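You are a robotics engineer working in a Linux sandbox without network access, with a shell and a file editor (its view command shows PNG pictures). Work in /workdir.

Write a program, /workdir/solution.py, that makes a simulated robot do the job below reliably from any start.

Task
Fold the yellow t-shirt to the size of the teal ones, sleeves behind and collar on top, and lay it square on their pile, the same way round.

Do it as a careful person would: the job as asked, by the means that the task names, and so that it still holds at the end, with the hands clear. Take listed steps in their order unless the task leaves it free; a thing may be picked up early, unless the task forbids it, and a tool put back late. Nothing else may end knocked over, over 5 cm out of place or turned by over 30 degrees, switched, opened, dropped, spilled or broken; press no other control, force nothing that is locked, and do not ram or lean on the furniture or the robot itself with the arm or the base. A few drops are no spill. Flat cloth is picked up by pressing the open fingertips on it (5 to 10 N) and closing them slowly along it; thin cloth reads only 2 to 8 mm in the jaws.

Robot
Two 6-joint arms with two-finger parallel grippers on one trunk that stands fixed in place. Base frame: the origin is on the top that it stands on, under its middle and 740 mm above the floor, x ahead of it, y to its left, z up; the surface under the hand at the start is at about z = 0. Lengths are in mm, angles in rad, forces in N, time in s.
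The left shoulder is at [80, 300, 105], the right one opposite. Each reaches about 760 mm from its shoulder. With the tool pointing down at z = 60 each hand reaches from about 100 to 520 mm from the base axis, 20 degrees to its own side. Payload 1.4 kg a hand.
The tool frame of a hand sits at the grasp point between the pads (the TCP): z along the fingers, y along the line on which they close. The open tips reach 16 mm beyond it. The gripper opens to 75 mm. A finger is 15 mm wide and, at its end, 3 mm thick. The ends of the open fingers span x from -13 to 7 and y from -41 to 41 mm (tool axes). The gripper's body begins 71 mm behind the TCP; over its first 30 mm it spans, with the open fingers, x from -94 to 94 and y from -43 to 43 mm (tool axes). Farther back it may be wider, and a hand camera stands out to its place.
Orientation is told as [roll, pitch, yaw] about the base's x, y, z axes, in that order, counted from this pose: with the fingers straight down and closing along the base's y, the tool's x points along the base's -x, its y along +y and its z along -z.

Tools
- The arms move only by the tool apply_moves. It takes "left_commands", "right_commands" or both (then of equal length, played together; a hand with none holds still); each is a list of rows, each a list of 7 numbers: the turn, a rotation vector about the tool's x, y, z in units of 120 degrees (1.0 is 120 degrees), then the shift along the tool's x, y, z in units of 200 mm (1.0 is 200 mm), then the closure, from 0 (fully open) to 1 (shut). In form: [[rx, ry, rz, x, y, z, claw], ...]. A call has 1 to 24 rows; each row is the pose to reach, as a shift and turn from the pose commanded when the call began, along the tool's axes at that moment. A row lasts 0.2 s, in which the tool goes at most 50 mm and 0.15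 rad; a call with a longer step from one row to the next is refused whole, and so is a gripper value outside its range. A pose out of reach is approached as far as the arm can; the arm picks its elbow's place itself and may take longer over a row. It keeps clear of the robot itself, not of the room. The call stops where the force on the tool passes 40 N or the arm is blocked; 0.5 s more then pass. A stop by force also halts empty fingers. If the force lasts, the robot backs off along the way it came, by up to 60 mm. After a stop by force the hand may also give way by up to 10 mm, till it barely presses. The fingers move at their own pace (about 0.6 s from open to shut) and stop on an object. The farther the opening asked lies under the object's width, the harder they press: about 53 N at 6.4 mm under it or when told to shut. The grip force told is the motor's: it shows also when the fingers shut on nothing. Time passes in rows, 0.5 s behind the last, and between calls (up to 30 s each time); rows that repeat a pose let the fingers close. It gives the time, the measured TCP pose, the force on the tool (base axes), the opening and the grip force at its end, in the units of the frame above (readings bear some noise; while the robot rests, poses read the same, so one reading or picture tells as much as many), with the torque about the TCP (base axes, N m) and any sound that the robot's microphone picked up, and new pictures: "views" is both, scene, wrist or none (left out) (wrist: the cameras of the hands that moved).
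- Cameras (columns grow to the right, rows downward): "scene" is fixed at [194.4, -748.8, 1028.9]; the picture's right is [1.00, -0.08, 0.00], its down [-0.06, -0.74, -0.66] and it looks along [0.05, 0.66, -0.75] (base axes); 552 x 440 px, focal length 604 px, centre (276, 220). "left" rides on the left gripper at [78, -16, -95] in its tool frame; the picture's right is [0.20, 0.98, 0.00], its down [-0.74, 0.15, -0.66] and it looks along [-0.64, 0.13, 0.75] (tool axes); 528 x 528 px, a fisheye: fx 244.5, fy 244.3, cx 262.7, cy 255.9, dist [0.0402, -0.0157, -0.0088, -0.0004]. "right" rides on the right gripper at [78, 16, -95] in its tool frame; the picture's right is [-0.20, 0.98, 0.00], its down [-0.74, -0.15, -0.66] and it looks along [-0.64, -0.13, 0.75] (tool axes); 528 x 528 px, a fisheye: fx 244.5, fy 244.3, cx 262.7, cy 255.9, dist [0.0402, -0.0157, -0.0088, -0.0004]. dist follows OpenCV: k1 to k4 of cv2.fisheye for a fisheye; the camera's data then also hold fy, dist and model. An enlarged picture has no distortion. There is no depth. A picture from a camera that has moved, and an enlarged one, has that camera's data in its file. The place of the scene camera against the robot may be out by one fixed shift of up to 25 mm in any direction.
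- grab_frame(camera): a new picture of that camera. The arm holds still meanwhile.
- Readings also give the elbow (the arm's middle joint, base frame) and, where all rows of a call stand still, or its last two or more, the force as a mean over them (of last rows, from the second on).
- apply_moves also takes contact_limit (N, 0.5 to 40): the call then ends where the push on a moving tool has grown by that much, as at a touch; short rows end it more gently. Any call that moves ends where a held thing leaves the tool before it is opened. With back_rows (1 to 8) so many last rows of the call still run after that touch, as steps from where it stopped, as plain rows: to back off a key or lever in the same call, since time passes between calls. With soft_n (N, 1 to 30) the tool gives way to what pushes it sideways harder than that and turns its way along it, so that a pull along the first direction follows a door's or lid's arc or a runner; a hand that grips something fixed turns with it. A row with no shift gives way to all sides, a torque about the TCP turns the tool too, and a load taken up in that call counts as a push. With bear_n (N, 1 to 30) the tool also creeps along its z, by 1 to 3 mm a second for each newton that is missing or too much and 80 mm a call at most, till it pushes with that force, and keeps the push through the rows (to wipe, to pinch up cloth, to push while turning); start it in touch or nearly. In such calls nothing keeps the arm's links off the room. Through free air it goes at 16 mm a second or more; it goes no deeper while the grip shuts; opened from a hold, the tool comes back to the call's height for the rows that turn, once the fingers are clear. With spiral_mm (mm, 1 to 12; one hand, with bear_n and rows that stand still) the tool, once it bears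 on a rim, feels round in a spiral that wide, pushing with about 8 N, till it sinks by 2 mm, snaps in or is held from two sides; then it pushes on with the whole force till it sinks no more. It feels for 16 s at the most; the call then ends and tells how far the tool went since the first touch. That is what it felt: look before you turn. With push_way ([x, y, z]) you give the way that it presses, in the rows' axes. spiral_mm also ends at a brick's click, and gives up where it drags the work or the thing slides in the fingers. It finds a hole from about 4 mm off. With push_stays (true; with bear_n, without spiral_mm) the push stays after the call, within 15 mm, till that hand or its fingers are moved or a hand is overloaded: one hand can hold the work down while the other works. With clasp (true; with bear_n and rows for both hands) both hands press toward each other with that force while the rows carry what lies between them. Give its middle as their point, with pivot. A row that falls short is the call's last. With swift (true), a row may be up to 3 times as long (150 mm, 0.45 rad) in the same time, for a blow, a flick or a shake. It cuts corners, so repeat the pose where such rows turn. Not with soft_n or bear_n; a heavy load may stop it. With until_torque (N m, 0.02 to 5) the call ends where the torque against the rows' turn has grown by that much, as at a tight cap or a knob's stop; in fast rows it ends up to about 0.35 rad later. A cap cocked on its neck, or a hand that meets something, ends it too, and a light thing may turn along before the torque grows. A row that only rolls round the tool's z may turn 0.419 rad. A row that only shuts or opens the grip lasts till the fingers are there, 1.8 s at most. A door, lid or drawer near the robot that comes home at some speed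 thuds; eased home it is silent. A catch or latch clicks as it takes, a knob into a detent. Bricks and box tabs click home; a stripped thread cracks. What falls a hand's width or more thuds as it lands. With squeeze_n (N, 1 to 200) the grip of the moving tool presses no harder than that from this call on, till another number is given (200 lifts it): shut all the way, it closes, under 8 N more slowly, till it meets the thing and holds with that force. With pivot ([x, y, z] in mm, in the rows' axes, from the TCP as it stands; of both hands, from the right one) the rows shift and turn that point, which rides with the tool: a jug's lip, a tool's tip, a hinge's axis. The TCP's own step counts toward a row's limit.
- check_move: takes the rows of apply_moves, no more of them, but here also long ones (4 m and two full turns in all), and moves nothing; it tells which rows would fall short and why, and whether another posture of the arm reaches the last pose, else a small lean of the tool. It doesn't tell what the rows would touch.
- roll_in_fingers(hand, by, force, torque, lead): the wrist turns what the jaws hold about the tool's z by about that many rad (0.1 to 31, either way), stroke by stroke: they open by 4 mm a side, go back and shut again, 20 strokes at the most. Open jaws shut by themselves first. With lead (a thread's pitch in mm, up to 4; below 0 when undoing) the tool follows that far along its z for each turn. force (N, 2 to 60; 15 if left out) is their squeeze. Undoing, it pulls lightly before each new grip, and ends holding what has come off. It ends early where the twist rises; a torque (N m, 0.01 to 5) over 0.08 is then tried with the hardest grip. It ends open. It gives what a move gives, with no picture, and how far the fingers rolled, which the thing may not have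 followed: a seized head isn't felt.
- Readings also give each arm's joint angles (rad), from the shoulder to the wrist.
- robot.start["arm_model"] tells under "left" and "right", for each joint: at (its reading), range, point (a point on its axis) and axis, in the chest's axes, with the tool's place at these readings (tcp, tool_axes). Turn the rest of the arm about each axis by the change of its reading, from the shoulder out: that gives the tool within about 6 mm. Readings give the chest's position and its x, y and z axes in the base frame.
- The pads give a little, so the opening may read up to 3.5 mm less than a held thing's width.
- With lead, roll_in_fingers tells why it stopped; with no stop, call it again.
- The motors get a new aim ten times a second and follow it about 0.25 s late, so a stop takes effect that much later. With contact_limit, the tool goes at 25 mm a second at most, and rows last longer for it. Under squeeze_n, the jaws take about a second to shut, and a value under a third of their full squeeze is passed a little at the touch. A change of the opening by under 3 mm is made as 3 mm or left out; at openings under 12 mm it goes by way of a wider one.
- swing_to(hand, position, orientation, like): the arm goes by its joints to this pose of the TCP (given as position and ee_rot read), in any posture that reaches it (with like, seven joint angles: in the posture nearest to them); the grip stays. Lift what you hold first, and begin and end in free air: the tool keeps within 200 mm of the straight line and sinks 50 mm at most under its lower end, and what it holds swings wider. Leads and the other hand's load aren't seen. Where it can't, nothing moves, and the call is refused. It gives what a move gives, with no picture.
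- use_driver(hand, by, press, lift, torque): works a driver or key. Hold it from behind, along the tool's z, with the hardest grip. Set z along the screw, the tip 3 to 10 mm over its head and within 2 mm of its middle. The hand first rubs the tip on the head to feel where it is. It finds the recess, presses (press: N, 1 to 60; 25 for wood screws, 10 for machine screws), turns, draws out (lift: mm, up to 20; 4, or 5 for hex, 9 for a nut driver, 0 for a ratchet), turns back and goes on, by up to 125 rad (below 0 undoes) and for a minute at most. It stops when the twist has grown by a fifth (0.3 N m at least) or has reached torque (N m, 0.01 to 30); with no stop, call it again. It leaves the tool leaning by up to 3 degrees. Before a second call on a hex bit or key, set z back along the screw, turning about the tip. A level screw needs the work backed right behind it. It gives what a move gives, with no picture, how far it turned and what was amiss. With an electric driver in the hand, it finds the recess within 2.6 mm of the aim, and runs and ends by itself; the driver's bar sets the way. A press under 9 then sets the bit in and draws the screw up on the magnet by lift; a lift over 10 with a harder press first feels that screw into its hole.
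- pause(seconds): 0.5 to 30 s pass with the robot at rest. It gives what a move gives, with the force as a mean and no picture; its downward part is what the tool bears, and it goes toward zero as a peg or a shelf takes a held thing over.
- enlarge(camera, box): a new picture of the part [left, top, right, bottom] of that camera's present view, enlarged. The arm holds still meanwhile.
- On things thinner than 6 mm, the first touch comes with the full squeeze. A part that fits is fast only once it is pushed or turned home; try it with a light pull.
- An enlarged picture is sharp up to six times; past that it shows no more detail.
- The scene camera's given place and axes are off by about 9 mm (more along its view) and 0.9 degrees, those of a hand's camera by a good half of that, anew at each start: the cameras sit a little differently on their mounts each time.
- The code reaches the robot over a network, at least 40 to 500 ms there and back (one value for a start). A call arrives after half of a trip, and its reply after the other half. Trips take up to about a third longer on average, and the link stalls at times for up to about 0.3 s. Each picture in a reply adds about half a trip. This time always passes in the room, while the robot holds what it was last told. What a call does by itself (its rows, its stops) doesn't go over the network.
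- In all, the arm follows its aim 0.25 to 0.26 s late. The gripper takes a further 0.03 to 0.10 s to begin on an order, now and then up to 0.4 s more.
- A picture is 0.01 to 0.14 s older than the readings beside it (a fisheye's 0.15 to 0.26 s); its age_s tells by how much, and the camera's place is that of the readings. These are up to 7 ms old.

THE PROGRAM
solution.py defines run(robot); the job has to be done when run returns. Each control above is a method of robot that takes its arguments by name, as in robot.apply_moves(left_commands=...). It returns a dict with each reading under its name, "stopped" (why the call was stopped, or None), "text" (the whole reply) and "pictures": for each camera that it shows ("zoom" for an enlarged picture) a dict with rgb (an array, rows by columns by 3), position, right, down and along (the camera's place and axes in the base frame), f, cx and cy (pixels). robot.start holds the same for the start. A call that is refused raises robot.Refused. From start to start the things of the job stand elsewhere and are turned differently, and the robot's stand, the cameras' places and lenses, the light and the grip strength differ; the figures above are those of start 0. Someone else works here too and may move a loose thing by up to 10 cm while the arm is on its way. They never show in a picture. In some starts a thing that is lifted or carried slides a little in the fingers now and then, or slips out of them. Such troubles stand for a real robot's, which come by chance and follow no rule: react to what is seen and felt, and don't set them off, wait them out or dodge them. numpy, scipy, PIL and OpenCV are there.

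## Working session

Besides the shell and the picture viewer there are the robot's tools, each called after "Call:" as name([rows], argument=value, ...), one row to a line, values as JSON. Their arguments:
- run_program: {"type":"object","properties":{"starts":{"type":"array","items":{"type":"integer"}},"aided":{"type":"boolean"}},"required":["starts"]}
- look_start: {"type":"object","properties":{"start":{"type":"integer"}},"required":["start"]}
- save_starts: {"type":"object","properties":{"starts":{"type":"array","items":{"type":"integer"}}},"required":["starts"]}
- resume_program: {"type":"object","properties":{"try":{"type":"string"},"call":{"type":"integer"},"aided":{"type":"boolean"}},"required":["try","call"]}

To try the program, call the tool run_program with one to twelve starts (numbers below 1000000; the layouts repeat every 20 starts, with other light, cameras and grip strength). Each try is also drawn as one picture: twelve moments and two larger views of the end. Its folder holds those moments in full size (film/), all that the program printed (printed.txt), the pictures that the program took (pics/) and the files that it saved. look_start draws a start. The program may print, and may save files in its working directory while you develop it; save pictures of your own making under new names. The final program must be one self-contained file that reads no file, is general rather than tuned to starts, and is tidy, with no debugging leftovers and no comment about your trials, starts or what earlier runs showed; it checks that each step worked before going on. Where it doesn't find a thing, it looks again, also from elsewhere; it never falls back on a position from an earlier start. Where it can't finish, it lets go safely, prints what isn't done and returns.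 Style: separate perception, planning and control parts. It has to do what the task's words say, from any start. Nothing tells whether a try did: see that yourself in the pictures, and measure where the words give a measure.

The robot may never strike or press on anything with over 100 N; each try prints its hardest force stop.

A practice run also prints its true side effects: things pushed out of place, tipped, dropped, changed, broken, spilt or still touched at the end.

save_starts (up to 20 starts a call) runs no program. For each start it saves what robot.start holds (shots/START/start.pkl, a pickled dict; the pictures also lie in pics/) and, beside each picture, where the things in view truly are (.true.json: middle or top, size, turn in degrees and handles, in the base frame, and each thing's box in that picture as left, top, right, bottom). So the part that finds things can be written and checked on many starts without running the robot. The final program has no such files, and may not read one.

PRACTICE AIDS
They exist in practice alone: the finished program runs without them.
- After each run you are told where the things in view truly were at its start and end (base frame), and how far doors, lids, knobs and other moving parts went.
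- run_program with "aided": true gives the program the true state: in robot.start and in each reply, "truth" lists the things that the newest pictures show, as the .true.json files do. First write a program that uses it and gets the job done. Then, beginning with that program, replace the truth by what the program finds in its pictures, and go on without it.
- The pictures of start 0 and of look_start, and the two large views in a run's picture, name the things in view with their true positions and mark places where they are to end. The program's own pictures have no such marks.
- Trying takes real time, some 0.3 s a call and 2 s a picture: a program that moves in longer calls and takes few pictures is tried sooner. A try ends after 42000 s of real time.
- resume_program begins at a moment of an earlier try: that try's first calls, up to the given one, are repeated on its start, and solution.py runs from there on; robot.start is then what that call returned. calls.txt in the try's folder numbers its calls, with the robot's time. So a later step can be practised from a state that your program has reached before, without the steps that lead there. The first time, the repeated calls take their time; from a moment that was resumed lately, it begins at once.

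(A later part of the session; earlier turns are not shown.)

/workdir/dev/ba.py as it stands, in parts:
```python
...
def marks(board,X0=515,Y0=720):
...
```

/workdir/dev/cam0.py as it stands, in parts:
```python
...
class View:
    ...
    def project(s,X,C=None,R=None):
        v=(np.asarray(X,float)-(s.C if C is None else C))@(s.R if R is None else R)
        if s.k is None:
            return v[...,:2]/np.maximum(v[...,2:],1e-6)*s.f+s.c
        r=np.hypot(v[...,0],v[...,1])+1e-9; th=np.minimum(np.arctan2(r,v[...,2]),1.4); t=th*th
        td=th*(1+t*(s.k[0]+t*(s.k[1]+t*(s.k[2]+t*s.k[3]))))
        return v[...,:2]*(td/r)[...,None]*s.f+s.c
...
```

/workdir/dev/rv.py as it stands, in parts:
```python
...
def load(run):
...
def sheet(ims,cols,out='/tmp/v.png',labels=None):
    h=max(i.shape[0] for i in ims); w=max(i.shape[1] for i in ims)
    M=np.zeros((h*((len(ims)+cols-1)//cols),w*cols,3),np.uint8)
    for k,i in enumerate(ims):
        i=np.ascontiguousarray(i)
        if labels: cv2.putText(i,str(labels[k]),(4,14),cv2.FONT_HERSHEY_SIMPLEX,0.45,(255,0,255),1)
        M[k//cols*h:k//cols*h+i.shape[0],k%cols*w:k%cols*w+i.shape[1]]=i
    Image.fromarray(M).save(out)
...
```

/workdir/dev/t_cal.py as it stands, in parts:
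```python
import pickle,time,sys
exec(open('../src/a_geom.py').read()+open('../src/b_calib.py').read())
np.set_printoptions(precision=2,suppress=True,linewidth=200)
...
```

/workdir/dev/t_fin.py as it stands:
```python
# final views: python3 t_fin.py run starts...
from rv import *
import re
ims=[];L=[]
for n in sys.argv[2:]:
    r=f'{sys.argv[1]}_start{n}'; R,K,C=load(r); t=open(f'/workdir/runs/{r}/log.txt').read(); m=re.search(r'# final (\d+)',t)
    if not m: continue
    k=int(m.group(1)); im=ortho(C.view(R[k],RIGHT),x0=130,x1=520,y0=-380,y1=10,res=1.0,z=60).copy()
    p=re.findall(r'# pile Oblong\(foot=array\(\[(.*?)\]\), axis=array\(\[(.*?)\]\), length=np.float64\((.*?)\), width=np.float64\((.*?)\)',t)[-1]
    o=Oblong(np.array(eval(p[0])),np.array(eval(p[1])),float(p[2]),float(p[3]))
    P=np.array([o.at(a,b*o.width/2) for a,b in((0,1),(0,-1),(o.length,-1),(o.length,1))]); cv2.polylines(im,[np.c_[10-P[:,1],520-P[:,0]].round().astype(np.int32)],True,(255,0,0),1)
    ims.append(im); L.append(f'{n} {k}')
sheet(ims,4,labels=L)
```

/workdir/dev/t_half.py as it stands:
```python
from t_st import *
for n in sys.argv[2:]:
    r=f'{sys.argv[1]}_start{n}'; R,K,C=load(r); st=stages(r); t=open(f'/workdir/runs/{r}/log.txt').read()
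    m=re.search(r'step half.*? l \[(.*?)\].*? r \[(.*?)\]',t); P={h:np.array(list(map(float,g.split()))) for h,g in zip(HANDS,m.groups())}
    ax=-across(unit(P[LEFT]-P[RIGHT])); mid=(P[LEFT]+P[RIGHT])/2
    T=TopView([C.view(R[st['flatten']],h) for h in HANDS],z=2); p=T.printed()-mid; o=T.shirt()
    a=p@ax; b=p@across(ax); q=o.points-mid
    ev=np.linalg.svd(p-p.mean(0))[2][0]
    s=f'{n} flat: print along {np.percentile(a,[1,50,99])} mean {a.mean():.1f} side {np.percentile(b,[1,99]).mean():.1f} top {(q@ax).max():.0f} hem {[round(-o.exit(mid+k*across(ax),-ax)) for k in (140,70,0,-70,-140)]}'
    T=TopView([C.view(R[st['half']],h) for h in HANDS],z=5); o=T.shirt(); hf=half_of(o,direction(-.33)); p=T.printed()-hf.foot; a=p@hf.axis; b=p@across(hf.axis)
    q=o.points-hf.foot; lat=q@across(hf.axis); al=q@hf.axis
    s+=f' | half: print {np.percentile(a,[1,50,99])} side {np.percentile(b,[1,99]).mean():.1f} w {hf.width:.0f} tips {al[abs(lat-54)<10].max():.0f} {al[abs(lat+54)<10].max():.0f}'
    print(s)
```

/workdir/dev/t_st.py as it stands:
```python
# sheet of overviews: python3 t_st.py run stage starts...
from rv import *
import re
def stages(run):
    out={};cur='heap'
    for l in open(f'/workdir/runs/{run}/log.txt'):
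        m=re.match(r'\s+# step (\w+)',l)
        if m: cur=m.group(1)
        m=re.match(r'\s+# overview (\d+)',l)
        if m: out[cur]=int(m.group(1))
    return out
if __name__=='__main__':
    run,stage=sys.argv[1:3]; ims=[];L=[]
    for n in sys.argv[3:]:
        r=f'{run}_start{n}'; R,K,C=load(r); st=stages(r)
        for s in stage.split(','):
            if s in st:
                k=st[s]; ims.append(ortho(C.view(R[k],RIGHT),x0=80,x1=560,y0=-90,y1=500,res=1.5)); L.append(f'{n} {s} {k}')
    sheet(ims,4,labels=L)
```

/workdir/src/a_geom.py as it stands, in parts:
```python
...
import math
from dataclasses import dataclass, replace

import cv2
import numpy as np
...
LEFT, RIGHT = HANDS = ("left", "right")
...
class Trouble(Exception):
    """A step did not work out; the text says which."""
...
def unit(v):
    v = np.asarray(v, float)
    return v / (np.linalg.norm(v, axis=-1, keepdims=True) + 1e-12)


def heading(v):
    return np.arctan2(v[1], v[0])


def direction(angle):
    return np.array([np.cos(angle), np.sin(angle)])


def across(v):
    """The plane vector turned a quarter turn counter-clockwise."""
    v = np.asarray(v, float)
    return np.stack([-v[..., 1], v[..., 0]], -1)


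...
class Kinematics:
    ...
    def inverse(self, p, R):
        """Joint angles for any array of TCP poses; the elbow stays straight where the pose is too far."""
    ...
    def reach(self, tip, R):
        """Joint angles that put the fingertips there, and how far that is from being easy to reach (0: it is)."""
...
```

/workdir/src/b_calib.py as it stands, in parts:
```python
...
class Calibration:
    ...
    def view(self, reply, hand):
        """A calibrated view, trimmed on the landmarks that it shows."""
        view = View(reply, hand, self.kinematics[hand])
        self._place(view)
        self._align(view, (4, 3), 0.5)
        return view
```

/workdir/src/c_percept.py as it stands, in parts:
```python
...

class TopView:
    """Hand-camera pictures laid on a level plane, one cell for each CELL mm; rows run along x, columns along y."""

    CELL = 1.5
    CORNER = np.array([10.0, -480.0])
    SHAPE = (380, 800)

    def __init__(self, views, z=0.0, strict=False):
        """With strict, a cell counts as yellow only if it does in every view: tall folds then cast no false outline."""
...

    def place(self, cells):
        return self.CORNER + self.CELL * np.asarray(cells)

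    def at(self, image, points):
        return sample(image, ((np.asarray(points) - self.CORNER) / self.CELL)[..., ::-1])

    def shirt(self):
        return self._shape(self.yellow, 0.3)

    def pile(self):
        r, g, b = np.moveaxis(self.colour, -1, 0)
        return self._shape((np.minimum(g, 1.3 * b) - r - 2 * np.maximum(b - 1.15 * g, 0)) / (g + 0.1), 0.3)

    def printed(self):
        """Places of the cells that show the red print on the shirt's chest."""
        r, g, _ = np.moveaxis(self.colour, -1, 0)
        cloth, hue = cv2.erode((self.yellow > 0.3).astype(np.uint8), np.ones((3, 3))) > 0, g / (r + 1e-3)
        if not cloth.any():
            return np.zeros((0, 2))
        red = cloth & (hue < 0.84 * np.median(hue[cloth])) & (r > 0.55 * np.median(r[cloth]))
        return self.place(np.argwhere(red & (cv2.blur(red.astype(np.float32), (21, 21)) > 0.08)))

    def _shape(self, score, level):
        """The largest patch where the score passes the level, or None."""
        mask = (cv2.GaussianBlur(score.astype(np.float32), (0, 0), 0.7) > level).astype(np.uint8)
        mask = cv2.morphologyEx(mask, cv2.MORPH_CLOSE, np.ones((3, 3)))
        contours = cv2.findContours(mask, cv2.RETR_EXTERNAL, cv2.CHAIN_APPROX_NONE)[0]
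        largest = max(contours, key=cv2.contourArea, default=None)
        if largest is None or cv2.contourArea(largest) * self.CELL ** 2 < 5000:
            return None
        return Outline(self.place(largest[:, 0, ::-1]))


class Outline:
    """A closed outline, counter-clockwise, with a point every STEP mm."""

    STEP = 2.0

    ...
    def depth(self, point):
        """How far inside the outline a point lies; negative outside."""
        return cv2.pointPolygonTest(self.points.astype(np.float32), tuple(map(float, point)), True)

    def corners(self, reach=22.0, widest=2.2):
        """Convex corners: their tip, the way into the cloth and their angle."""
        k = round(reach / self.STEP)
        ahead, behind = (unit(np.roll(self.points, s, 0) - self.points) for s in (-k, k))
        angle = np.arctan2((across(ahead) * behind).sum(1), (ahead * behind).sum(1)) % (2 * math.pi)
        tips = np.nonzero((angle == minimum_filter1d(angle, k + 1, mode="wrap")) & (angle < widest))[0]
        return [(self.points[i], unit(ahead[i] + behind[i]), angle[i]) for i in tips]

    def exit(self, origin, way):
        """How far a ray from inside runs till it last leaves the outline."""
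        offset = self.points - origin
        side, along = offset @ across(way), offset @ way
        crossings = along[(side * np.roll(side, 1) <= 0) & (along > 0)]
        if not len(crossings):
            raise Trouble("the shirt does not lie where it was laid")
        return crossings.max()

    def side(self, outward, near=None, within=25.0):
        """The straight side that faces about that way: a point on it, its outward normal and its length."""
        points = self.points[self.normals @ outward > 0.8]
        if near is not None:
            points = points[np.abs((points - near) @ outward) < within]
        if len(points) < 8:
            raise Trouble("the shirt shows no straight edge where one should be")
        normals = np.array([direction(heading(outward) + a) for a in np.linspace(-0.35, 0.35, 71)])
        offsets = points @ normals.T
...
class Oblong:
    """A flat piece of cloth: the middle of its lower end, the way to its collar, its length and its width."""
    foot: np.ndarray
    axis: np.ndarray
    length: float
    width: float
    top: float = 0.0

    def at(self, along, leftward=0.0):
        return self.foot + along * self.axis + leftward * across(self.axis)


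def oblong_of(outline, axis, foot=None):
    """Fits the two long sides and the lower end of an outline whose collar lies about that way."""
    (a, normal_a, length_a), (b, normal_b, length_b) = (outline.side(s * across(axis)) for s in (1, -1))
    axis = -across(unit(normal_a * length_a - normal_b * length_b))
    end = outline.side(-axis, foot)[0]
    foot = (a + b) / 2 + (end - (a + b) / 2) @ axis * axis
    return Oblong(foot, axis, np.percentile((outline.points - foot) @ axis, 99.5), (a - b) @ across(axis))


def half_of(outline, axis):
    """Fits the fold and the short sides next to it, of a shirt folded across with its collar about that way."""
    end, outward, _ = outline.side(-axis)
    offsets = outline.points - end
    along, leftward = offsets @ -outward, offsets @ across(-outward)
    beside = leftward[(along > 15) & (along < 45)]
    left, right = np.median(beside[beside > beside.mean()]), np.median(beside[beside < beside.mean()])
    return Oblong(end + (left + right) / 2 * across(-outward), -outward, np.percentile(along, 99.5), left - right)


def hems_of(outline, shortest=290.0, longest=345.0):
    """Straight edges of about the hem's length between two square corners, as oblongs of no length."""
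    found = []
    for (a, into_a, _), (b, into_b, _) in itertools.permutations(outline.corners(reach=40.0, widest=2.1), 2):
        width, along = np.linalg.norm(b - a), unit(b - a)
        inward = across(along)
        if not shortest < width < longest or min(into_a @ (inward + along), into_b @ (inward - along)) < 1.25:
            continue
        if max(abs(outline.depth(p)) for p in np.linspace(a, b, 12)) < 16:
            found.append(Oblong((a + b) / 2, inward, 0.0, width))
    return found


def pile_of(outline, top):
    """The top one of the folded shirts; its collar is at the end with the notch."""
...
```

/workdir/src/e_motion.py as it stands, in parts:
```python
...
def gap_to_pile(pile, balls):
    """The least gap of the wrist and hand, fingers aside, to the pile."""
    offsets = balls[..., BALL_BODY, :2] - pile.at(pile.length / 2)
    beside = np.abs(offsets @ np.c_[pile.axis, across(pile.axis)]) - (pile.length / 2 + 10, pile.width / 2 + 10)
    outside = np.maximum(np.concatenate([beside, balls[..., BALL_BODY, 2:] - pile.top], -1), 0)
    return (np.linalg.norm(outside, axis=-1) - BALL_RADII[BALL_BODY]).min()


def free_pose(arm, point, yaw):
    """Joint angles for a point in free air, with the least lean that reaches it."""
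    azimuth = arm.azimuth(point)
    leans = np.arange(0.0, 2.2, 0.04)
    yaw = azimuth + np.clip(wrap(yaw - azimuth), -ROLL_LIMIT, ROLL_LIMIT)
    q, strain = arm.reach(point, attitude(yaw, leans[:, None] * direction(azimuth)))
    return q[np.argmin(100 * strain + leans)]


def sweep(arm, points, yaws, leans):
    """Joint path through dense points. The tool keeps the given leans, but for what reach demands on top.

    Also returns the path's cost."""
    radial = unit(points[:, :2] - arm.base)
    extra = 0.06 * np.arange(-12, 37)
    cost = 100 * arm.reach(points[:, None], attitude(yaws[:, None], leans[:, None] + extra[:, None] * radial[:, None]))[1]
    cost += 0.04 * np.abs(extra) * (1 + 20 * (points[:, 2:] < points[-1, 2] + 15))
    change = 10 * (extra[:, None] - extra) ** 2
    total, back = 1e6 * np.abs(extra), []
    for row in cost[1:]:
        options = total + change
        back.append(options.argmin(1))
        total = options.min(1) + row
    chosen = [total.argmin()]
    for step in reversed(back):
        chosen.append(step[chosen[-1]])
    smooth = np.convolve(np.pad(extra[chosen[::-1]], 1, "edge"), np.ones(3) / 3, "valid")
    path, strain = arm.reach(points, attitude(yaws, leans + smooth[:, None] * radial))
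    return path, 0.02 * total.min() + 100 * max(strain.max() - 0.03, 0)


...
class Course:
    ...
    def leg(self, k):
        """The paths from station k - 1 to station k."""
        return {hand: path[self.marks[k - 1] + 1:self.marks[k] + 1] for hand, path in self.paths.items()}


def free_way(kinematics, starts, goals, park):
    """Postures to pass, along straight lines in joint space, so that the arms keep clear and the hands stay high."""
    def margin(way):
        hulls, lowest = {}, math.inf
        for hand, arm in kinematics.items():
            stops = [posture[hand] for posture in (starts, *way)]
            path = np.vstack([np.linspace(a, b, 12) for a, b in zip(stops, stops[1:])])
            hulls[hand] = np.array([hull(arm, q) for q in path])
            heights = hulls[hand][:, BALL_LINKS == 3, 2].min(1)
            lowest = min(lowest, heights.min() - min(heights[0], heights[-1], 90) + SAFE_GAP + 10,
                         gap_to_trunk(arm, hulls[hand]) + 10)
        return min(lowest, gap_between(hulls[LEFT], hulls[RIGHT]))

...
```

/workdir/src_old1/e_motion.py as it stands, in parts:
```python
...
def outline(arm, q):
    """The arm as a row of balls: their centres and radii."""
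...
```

```bash
cd /workdir; python3 dev/t_st.py 009 spread,flatten,half,stack 3 0 6 && echo ok
```

```text
ok
```

View /tmp/v.png

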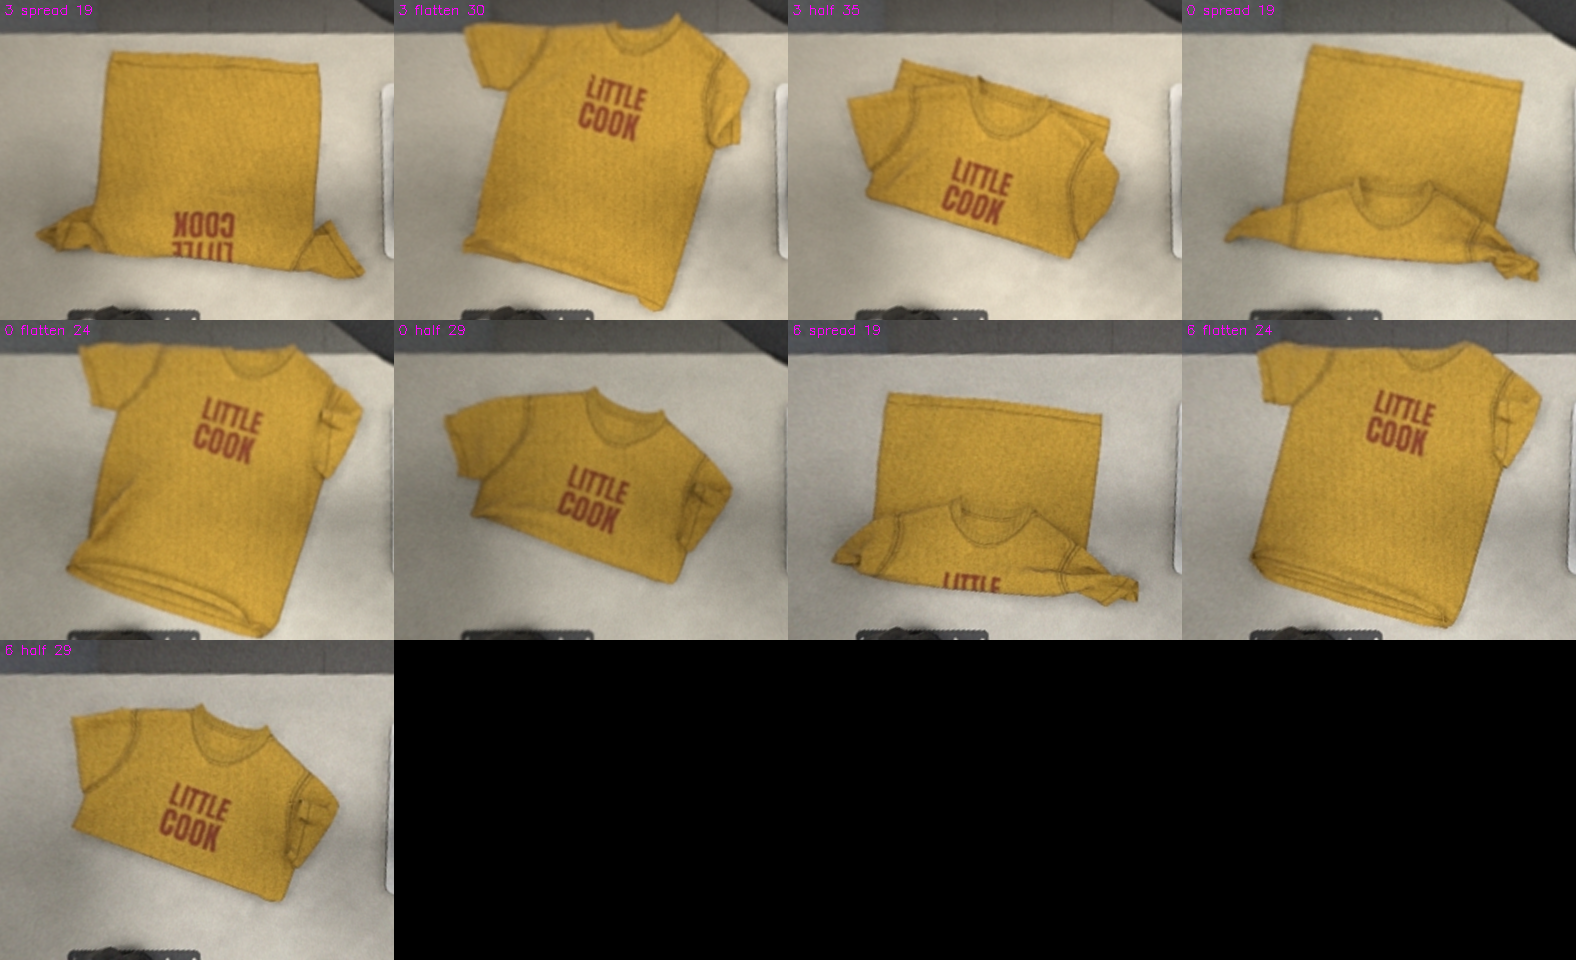

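```bash
cd /workdir; python3 dev/t_fin.py 009 3 6 7 8 && python3 -c "
from PIL import Image
im=Image.open('/tmp/v.png'); print(im.size)"; grep "shirt {" runs/009_start3/log.txt | tail -2 | cut -c1-600
```

```text
(1560, 390)
      shirt {'centre': [306.0, -186.0, 64.0], 'top_z': 95.0, 'own_corners': [[211.0, -188.0, 52.0], [207.0, -123.0, 52.0], [313.0, -205.0, 66.0], [258.0, -173.0, 53.0]], 'lies_open': 0.28, 'neck': [199.0, -171.0, 57.0]}
      shirt {'centre': [306.0, -186.0, 64.0], 'top_z': 95.0, 'own_corners': [[211.0, -188.0, 52.0], [207.0, -123.0, 52.0], [313.0, -205.0, 66.0], [258.0, -173.0, 53.0]], 'lies_open': 0.28, 'neck': [199.0, -171.0, 57.0]}
```

View /tmp/v.png

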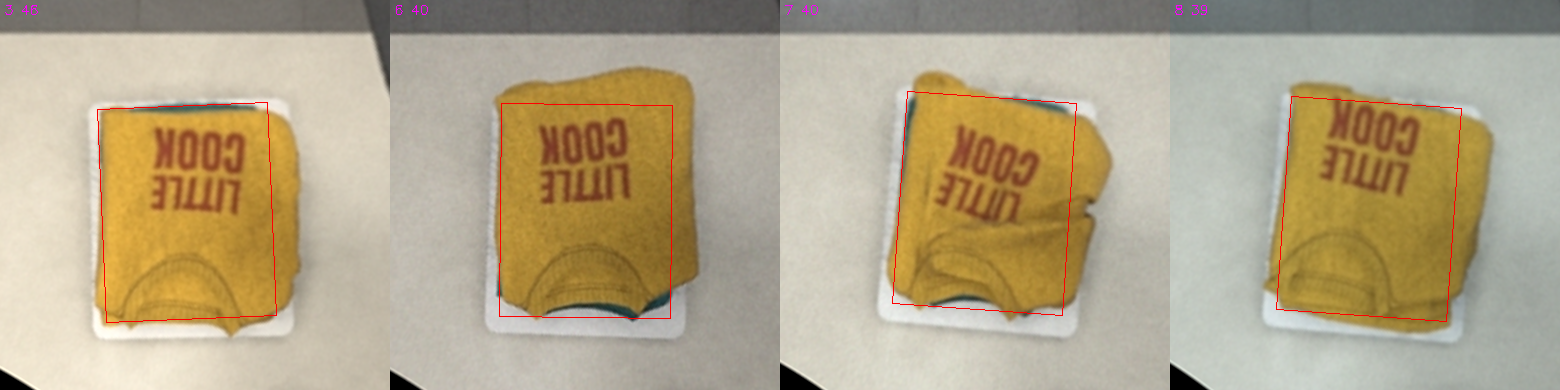

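```bash
cd /workdir; cat > /tmp/a.py <<'E'
import sys; sys.path.insert(0,'/workdir/dev')
from rv import *
R,K,C=load('009_start3')
ims=[]
for k in (44,46,47):
    for c,p in R[k]['pictures'].items():
        print(k,c,p['rgb'].shape,np.array(p['position']).round())
c=np.array([306,-186,70.])
def crop(rgb,px,r,z): 
    u,v=map(int,px); im=cv2.copyMakeBorder(rgb,200,200,200,200,cv2.BORDER_CONSTANT)[v+200-r:v+200+r,u+200-r:u+200+r]; return cv2.resize(im,(500,500),interpolation=cv2.INTER_CUBIC)
p=R[46]['pictures']['scene']; d=c-np.array(p['position']); px=(p['cx']+p['f']*d@p['right']/(d@p['along']),p['cy']+p['f']*d@p['down']/(d@p['along']))
ims.append(crop(p['rgb'],px,90,3))
for k,h in((46,LEFT),(47,RIGHT)):
    v=C.view(R[k],h); ims.append(crop(v.rgb,v.project(c),70,3))
sheet(ims,3)
E
python3 /tmp/a.py
```

```text
44 scene (440, 552, 3) [809.  72. 704.]
44 right (528, 528, 3) [103. -75. 142.]
44 left (528, 528, 3) [497. -11. 107.]
46 scene (440, 552, 3) [809.  72. 704.]
46 right (528, 528, 3) [ 276. -186.  610.]
46 left (528, 528, 3) [290. 226. 608.]
47 right (528, 528, 3) [210.  52. 560.]
47 left (528, 528, 3) [289. 226. 610.]
```

View /tmp/v.png

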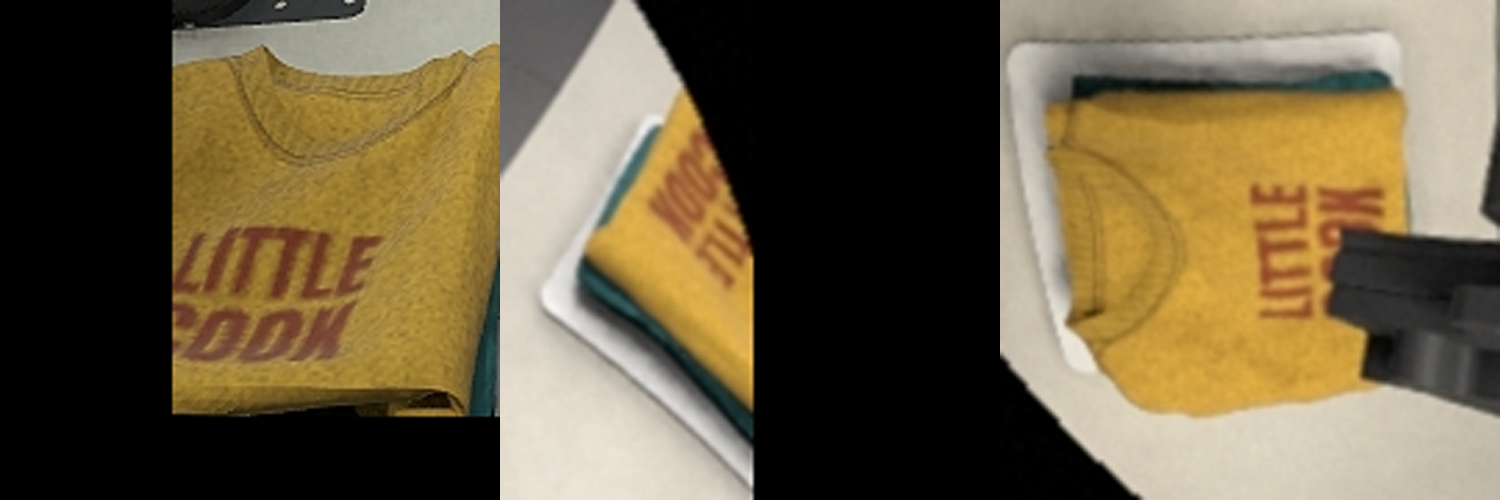

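```bash
cd /workdir; cp -r src src_old4; python3 - <<'E'
import re
p='src/c_percept.py'; s=open(p).read()
a=s.index('class TopView:'); 
s=s[:a]+'''SHIRT_LENGTH, SHIRT_WIDTH, SLEEVE_REACH, NECK_REACH = 430.0, 322.0, 222.0, 54.0  # reaches: from its middle line
SHIRT_AREA = 140e3
PRINT_DROP, PRINT_AREA = 160.0, 3400.0  # the drop is from the collar's tips to the print's middle
PILE_TOP, PACKET_RISE = 51.0, 14.0  # the rise is that of a folded shirt's outline over what it lies on


'''+s[a:]
a=s.index('    def place(self, cells):'); b=s.index('    def _shape(')
s=s[:a]+'''    def place(self, cells):
        return self.CORNER + self.CELL * np.asarray(cells)

    @cached_property
    def shirt(self):
        return self._shape(self.yellow, 0.3)

    @cached_property
    def pile(self):
        r, g, b = np.moveaxis(self.colour, -1, 0)
        return self._shape((np.minimum(g, 1.3 * b) - r - 2 * np.maximum(b - 1.15 * g, 0)) / (g + 0.1), 0.3)

    @cached_property
    def printed(self):
        """Places of the cells that show the red print on the shirt's chest."""
        r, g, _ = np.moveaxis(self.colour, -1, 0)
        cloth, hue = self._cloth(3), g / (r + 1e-3)
        red = cloth & (hue < 0.84 * np.median(hue[cloth])) & (r > 0.55 * np.median(r[cloth]))
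        return self.place(np.argwhere(red & (cv2.blur(red.astype(np.float32), (21, 21)) > 0.08)))

    @property
    def print_share(self):
        return len(self.printed) * self.CELL ** 2 / PRINT_AREA

    def print_middle(self, axis):
        axes = np.c_[axis, across(axis)]
        return axes @ np.percentile(self.printed @ axes, [1, 99], axis=0).mean(0)

    def bared_since(self, earlier):
        """The area that shows the bare table now and lay well inside the shirt in an earlier view."""
        bare = self.seen & (self.yellow < 0.15) & (self.colour.min(2) > 0.55)
        return np.count_nonzero(bare & earlier._cloth(21)) * self.CELL ** 2

    def _cloth(self, margin):
        return cv2.erode((self.yellow > 0.3).astype(np.uint8), np.ones((margin, margin))) > 0

'''+s[b:]
s=s.replace('''        if not len(crossings):
            raise Trouble("the shirt does not lie where it was laid")
        return crossings.max()

    def side(self, outward, near=None, within=25.0):
        """The straight side that faces about that way: a point on it, its outward normal and its length."""
        points = self.points[self.normals @ outward > 0.8]
        if near is not None:
            points = points[np.abs((points - near) @ outward) < within]
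        if len(points) < 8:
            raise Trouble("the shirt shows no straight edge where one should be")
''','''        return crossings.max(initial=0.0)

    def side(self, outward):
        """The straight side that faces about that way: its middle, its outward normal and its length."""
        facing = self.normals @ outward
        points = self.points[facing >= min(np.sort(facing)[-8], 0.8)]
''')
a=s.index('    width: float\n    top: float = 0.0'); 
s=s[:a]+'''    width: float

    def at(self, along, leftward=0.0):
        return self.foot + along * self.axis + leftward * across(self.axis)

    def measure(self, points):
        """How far along and how far leftward points lie."""
        return (points - self.foot) @ np.c_[self.axis, across(self.axis)]


@dataclass
class Half(Oblong):
    """The shirt folded across, collar on top; its foot is on the fold."""
    hem: float  # how far from the fold the lower layers reach, beside the right shoulder


def oblong_of(outline, axis):
    """Fits the two long sides and the lower end of an outline whose collar lies about that way."""
    (a, normal_a, length_a), (b, normal_b, length_b) = (outline.side(s * across(axis)) for s in (1, -1))
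    axis = -across(unit(normal_a * length_a - normal_b * length_b))
    end = outline.side(-axis)[0]
    foot = (a + b) / 2 + (end - (a + b) / 2) @ axis * axis
    return Oblong(foot, axis, np.percentile((outline.points - foot) @ axis, 99.5), (a - b) @ across(axis))


def pile_of(outline):
    """The top one of the folded shirts, if it shows whole; its collar is at the end with the notch."""
    if outline is None:
        return None
    box = cv2.boxPoints(cv2.minAreaRect(outline.points.astype(np.float32))).astype(float)
    lengthwise = max(box[1] - box[0], box[2] - box[1], key=np.linalg.norm)
    notches = {s: outline.depth(box.mean(0) + s * lengthwise / 2) for s in (1, -1)}
    pile = oblong_of(outline, unit(lengthwise) * min(notches, key=notches.get))
    whole = pile.width > 0.45 * SHIRT_WIDTH and pile.length > 0.45 * SHIRT_LENGTH
    return pile if whole and outline.area > 0.88 * pile.width * pile.length else None


def hems_of(outline, slack):
    """Straight edges of about the hem's length between two square corners, as oblongs of no length."""
    found = []
    for (a, into_a), (b, into_b) in itertools.permutations(outline.corners(reach=40.0, widest=2.1), 2):
        width, along = np.linalg.norm(b - a), unit(b - a)
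        inward = across(along)
        if abs(width + 8 - SHIRT_WIDTH) > slack or min(into_a @ (inward + along), into_b @ (inward - along)) < 1.25:
            continue
        if max(abs(outline.depth(p)) for p in np.linspace(a, b, 12)) < 0.55 * slack:
            found.append(Oblong((a + b) / 2, inward, 0.0, width))
    return found


def flat_of(top, axis):
    """The shirt, if it lies flat and face up with its collar about that way.

    Its place is taken from the print and the side seams, since the hem may curl."""
    if top.shirt.area < 0.83 * SHIRT_AREA or top.print_share < 0.7:
        return None
    axis = oblong_of(top.shirt, axis).axis
    foot = top.print_middle(axis) + (PRINT_DROP - SHIRT_LENGTH) * axis
    left, right = (top.shirt.exit(foot + 0.45 * SHIRT_LENGTH * axis, s * across(axis)) for s in (1, -1))
    if abs(left + right - SHIRT_WIDTH) > 28:
        return None
    return Oblong(foot + (left - right) / 2 * across(axis), axis, SHIRT_LENGTH, left + right)


def half_of(top, axis):
    """The shirt, if it lies neatly folded across with its collar about that way."""
    middle, outward, width = top.shirt.side(-axis)
    if top.print_share < 0.7 or width < 0.75 * SHIRT_WIDTH:
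        return None
    half = Half(middle, -outward, 0.0, width, 0.0)
    along, leftward = half.measure(top.print_middle(half.axis))
    if abs(leftward) > 8:
        half.foot = half.at(0.0, leftward)
    half.length, half.hem = along + PRINT_DROP, top.shirt.exit(half.at(0.0, -0.37 * SHIRT_WIDTH), half.axis)
    return half if max(abs(2 * reach - SHIRT_LENGTH) for reach in (half.length, half.hem)) < 36 else None


def faults_of(top, pile):
    """What keeps the folded shirt on the pile from being neat, in words."""
    if top.shirt is None or top.print_share < 0.7:
        return ["its front does not lie on top of the pile"]
    offsets = pile.measure(top.shirt.points) - (pile.length / 2, 0.0)
    outward = np.array([[1, 0], [-1, 0], [0, 1], [0, -1]])
    reaches, facing = offsets @ outward.T, pile.measure(pile.foot + top.shirt.normals) @ outward.T
    edges = np.array([np.percentile(reach[way >= min(way.max(), 0.7)], 60) for reach, way in zip(reaches.T, facing.T)])
    excess = edges - np.repeat([pile.length + 4, pile.width + 7], 2) / 2
    chest = pile.measure(top.print_middle(pile.axis))
    checks = {"its edges are off the pile's": np.abs(excess).max() > 19 or top.pile is not None,
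              "its size is not the pile's": np.abs(excess[::2] + excess[1::2]).max() > 19,
              "a part of it sticks out": (reaches.max(0) - edges).max() > 15,
              "it is not square": top.shirt.area < 0.88 * edges[:2].sum() * edges[2:].sum(),
              "its collar is not in the middle": abs(chest[1] - excess[2] / 2 + excess[3] / 2) > 22}
    return [fault for fault, found in checks.items() if found]

'''
s=s.replace('"""Convex corners: their tip, the way into the cloth and their angle."""','"""Convex corners: their tip and the way into the cloth."""').replace('unit(ahead[i] + behind[i]), angle[i])','unit(ahead[i] + behind[i]))')
open(p,'w').write(s)

p='src/a_geom.py'; s=open(p).read()
s=s.replace("from dataclasses import dataclass, replace\n","from dataclasses import dataclass, replace\nfrom functools import cached_property\n")
open(p,'w').write(s)

p='src/e_motion.py'; s=open(p).read()
s=s.replace('pile.top','PILE_TOP')
a=s.index('def free_pose'); b=s.index('def sweep'); s=s[:a]+s[b:]
s=s.replace('''        return {hand: path[self.marks[k - 1] + 1:self.marks[k] + 1] for hand, path in self.paths.items()}
''','''        return {hand: path[self.marks[k - 1] + 1:self.marks[k] + 1] for hand, path in self.paths.items()}

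    def way_to(self, k, postures):
        """The paths, forward or back, from the place nearest to these postures to station k."""
        here = np.argmin(sum(np.abs(self.paths[hand] - postures[hand]).sum(1) for hand in HANDS))
        places = np.linspace(here, self.marks[k], abs(here - self.marks[k]) + 1).round().astype(int)
        return {hand: path[places] for hand, path in self.paths.items()}

    def narrow(self, span):
        """Keeps the hands from parting by more than this span."""
        shifts = np.c_[direction(self.table[:, 3]).T, np.zeros(len(self.table))] * np.maximum(self.table[:, 4:5] - span, 0)
        for hand, arm in self.kinematics.items():
            places, axes = map(np.array, zip(*map(arm.forward, self.paths[hand])))
            self.paths[hand] = arm.inverse(places + shifts * (-0.5 if hand == LEFT else 0.5), axes)
''')
open(p,'w').write(s)
E
cat > /tmp/a.py <<'E'
import sys; sys.path.insert(0,'/workdir/dev')
from t_st import *
for n in range(12):
    r=f'009_start{n}'; R,K,C=load(r); st=stages(r); t=open(f'/workdir/runs/{r}/log.txt').read()
    T=lambda k,**o:TopView([C.view(R[k],h) for h in HANDS],**o)
    s=f'{n}: '; tops={k:T(v,z=0 if k=='heap' else 3,strict=k=='heap') for k,v in st.items()}
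    for k in ('spread','turn'):
        if k in st: s+=f"{k} p{tops[k].print_share:.2f} hems {[(h.foot.round().tolist(),round(h.width)) for h in hems_of(tops[k].shirt,30)]} {len(hems_of(tops[k].shirt,50))} "
    if 'flatten' in st:
        f=flat_of(tops['flatten'],direction(-.33)); s+=f"| flat p{tops['flatten'].print_share:.2f} {f and (f.foot.round(),round(heading(f.axis),2),round(f.width))} hems {len(hems_of(tops['flatten'].shirt,30))} {len(hems_of(tops['flatten'].shirt,50))}"
    if 'half' in st:
        f=half_of(tops['half'],direction(-.33)); s+=f"| half {f and (f.foot.round(),round(heading(f.axis),2),round(f.width),round(f.length),round(f.hem))}"
    print(s)
    # hover checks
    lines=t.split('\n'); prev=None; out=[]
    for i,l in enumerate(lines):
        m=re.match(r'\s+# overview (\d+)',l)
        if m: prev=[k for k,v in st.items() if v==int(m.group(1))][0]
        if '# hover' in l:
            k=[int(x.split()[0]) for x in lines[:i] if x[:1].isdigit()][-1]
            H=T(k,z=3); res=[round(H.bared_since(tops[prev]))]
            import copy
            for d in((20,0),(-20,0),(0,20),(0,-20)):
                E=copy.copy(tops[prev]); E.yellow=np.roll(E.yellow,d,(0,1)); res.append(round(H.bared_since(E)))
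            out.append((prev,res))
    print('    ',out)
    m=re.search(r'# final (\d+)',t)
    if m:
        pile=pile_of(TopView([C.view(R[13],RIGHT)],z=48).pile); print('    ',faults_of(TopView([C.view(R[int(m.group(1))],RIGHT)],z=65),pile))
E
python3 /tmp/a.py 2>&1 | sed 's/np.float64//g; s/array//g'
```

```text
0: spread p0.00 hems [([462.0, 145.0], 312)] 1 | flat p1.03 (([136., 237.]), (-0.28), 320) hems 0 0| half None
     [('heap', [0, 490, 0, 450, 466]), ('spread', [0, 1226, 0, 1953, 1557]), ('flatten', [0, 0, 1836, 1305, 4223]), ('half', [0, 844, 596, 47, 598])]
     ["its edges are off the pile's", "its size is not the pile's"]
1: spread p0.87 hems [([463.0, 182.0], 312)] 1 turn p0.16 hems [([331.0, 8.0], 313)] 2 | flat p1.03 (([149., 240.]), (-0.33), 322) hems 1 2| half None
     [('heap', [0, 40, 126, 191, 360]), ('spread', [0, 2952, 0, 562, 2038]), ('turn', [20, 1042, 398, 0, 1060]), ('flatten', [0, 853, 4228, 1764, 4939]), ('half', [0, 335, 1289, 0, 648])]
     ["its edges are off the pile's", "its size is not the pile's", 'a part of it sticks out', 'its collar is not in the middle']
2: spread p0.00 hems [([458.0, 151.0], 313)] 1 | flat p0.00 None hems 1 1| half None
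     [('heap', [0, 598, 0, 74, 652]), ('spread', [0, 1264, 0, 1364, 2180]), ('flatten', [0, 1109, 2012, 945, 3627])]
3: spread p0.87 hems [([470.0, 175.0], 299)] 1 turn p0.70 hems [([335.0, 7.0], 298)] 2 | flat p1.02 (([136., 241.]), (-0.28), 313) hems 1 1| half (([220., 228.]), (-0.3), 314, 214, 214)
     [('heap', [0, 36, 25, 99, 310]), ('spread', [0, 1816, 2644, 781, 1748]), ('turn', [7, 1015, 144, 0, 486]), ('flatten', [0, 0, 1971, 1289, 4804]), ('half', [0, 3398, 1163, 0, 729])]
     ["its edges are off the pile's"]
4: spread p0.00 hems [] 0 
     [('heap', [0, 112, 56, 155, 430])]
5: spread p0.17 hems [([442.0, 185.0], 311)] 1 | flat p1.08 (([146., 242.]), (-0.37), 318) hems 0 0| half None
     [('heap', [0, 590, 0, 117, 108]), ('spread', [0, 1584, 990, 1485, 1829]), ('flatten', [0, 2, 2194, 1638, 3949]), ('half', [0, 191, 938, 328, 632])]
     ["its edges are off the pile's", "its size is not the pile's"]
6: spread p0.14 hems [([431.0, 186.0], 313)] 1 | flat p1.16 (([145., 245.]), (-0.29), 322) hems 0 0| half None
     [('heap', [0, 340, 0, 36, 308]), ('spread', [0, 709, 1073, 621, 2824]), ('flatten', [16, 2, 2257, 1240, 5011]), ('half', [0, 2378, 430, 0, 830])]
     ["its edges are off the pile's"]
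7: spread p0.01 hems [([454.0, 152.0], 313)] 1 | flat p1.11 (([140., 245.]), (-0.41), 323) hems 0 0| half None
     [('heap', [0, 554, 0, 153, 189]), ('spread', [0, 1863, 2997, 1017, 1498]), ('flatten', [0, 108, 3359, 1366, 1519]), ('half', [0, 2556, 889, 0, 819])]
     ['a part of it sticks out']
8: spread p0.00 hems [([457.0, 151.0], 315)] 1 | flat p1.02 (([134., 244.]), (-0.34), 324) hems 2 2| half (([221., 227.]), (-0.3), 318, 206, 222)
     [('heap', [0, 698, 2, 58, 477]), ('spread', [0, 1246, 106, 1289, 2009]), ('flatten', [0, 513, 1001, 1348, 4619]), ('half', [0, 2896, 927, 0, 432])]
     ["its edges are off the pile's", "its size is not the pile's"]
9: spread p0.00 hems [([447.0, 144.0], 313)] 1 | flat p0.92 (([138., 253.]), (-0.4), 322) hems 1 1| half (([228., 226.]), (-0.3), 328, 198, 229)
     [('heap', [0, 846, 0, 117, 196]), ('spread', [0, 2194, 1161, 194, 1618]), ('flatten', [0, 1836, 2099, 742, 2128]), ('half', [0, 1658, 1152, 0, 1217])]
     []
10: spread p0.00 hems [([462.0, 156.0], 313)] 1 | flat p1.07 (([136., 242.]), (-0.33), 323) hems 3 3| half (([221., 230.]), (-0.33), 316, 203, 226)
     [('heap', [0, 747, 2, 58, 108]), ('spread', [0, 1674, 1030, 886, 2254]), ('flatten', [0, 1046, 1660, 810, 2034])]
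11: spread p0.14 hems [([438.0, 192.0], 309)] 2 | flat p1.00 (([142., 242.]), (-0.36), 315) hems 1 2| half (([213., 231.]), (-0.32), 316, 211, 223)
     [('heap', [0, 846, 0, 7, 304]), ('spread', [0, 1816, 2815, 830, 1631]), ('flatten', [0, 430, 515, 1213, 3406])]
```

```bash
cd /workdir; sed -i 's/\.pile()/.pile/; s/\.shirt()/.shirt/g; s/\.printed()/.printed/g' dev/t_half.py; python3 dev/t_fin.py 009 0 1 5 9; grep -h "STOP" runs/009_start{2,4,10,11}/log.txt | cut -c1-250; tail -n 2 runs/009_start{10,11}/log.txt | cut -c1-200
```

```text
21 apply_moves rows 14 t=61.9 real 24/939 | l [472.1, 298.6, 30.8] F[0.5, -0.1, -0.9] w36.0 g0.1 | r [422.5, -0.9, 25.4] F[-9.2, -7.6, -3.6] w36.0 g0.0  STOP stopped in row 3 (right hand): the force on the tool passed its limit at 40 N (the readings 
16 apply_moves rows 12 t=39.0 real 38/187 | l [356.8, 261.6, 25.3] F[-8.4, 1.5, 0.2] w36.5 g0.0 | r [181.2, 146.9, 23.9] F[1.1, 3.2, 1.0] w35.8 g0.0  STOP stopped in row 4 (right hand): the force on the tool passed its limit at 40 N (the readings are
==> runs/009_start10/log.txt <==
<run_path>.OutOfReach: the hands cannot take the cloth that way


==> runs/009_start11/log.txt <==
<run_path>.OutOfReach: the hands cannot take the cloth that way
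```

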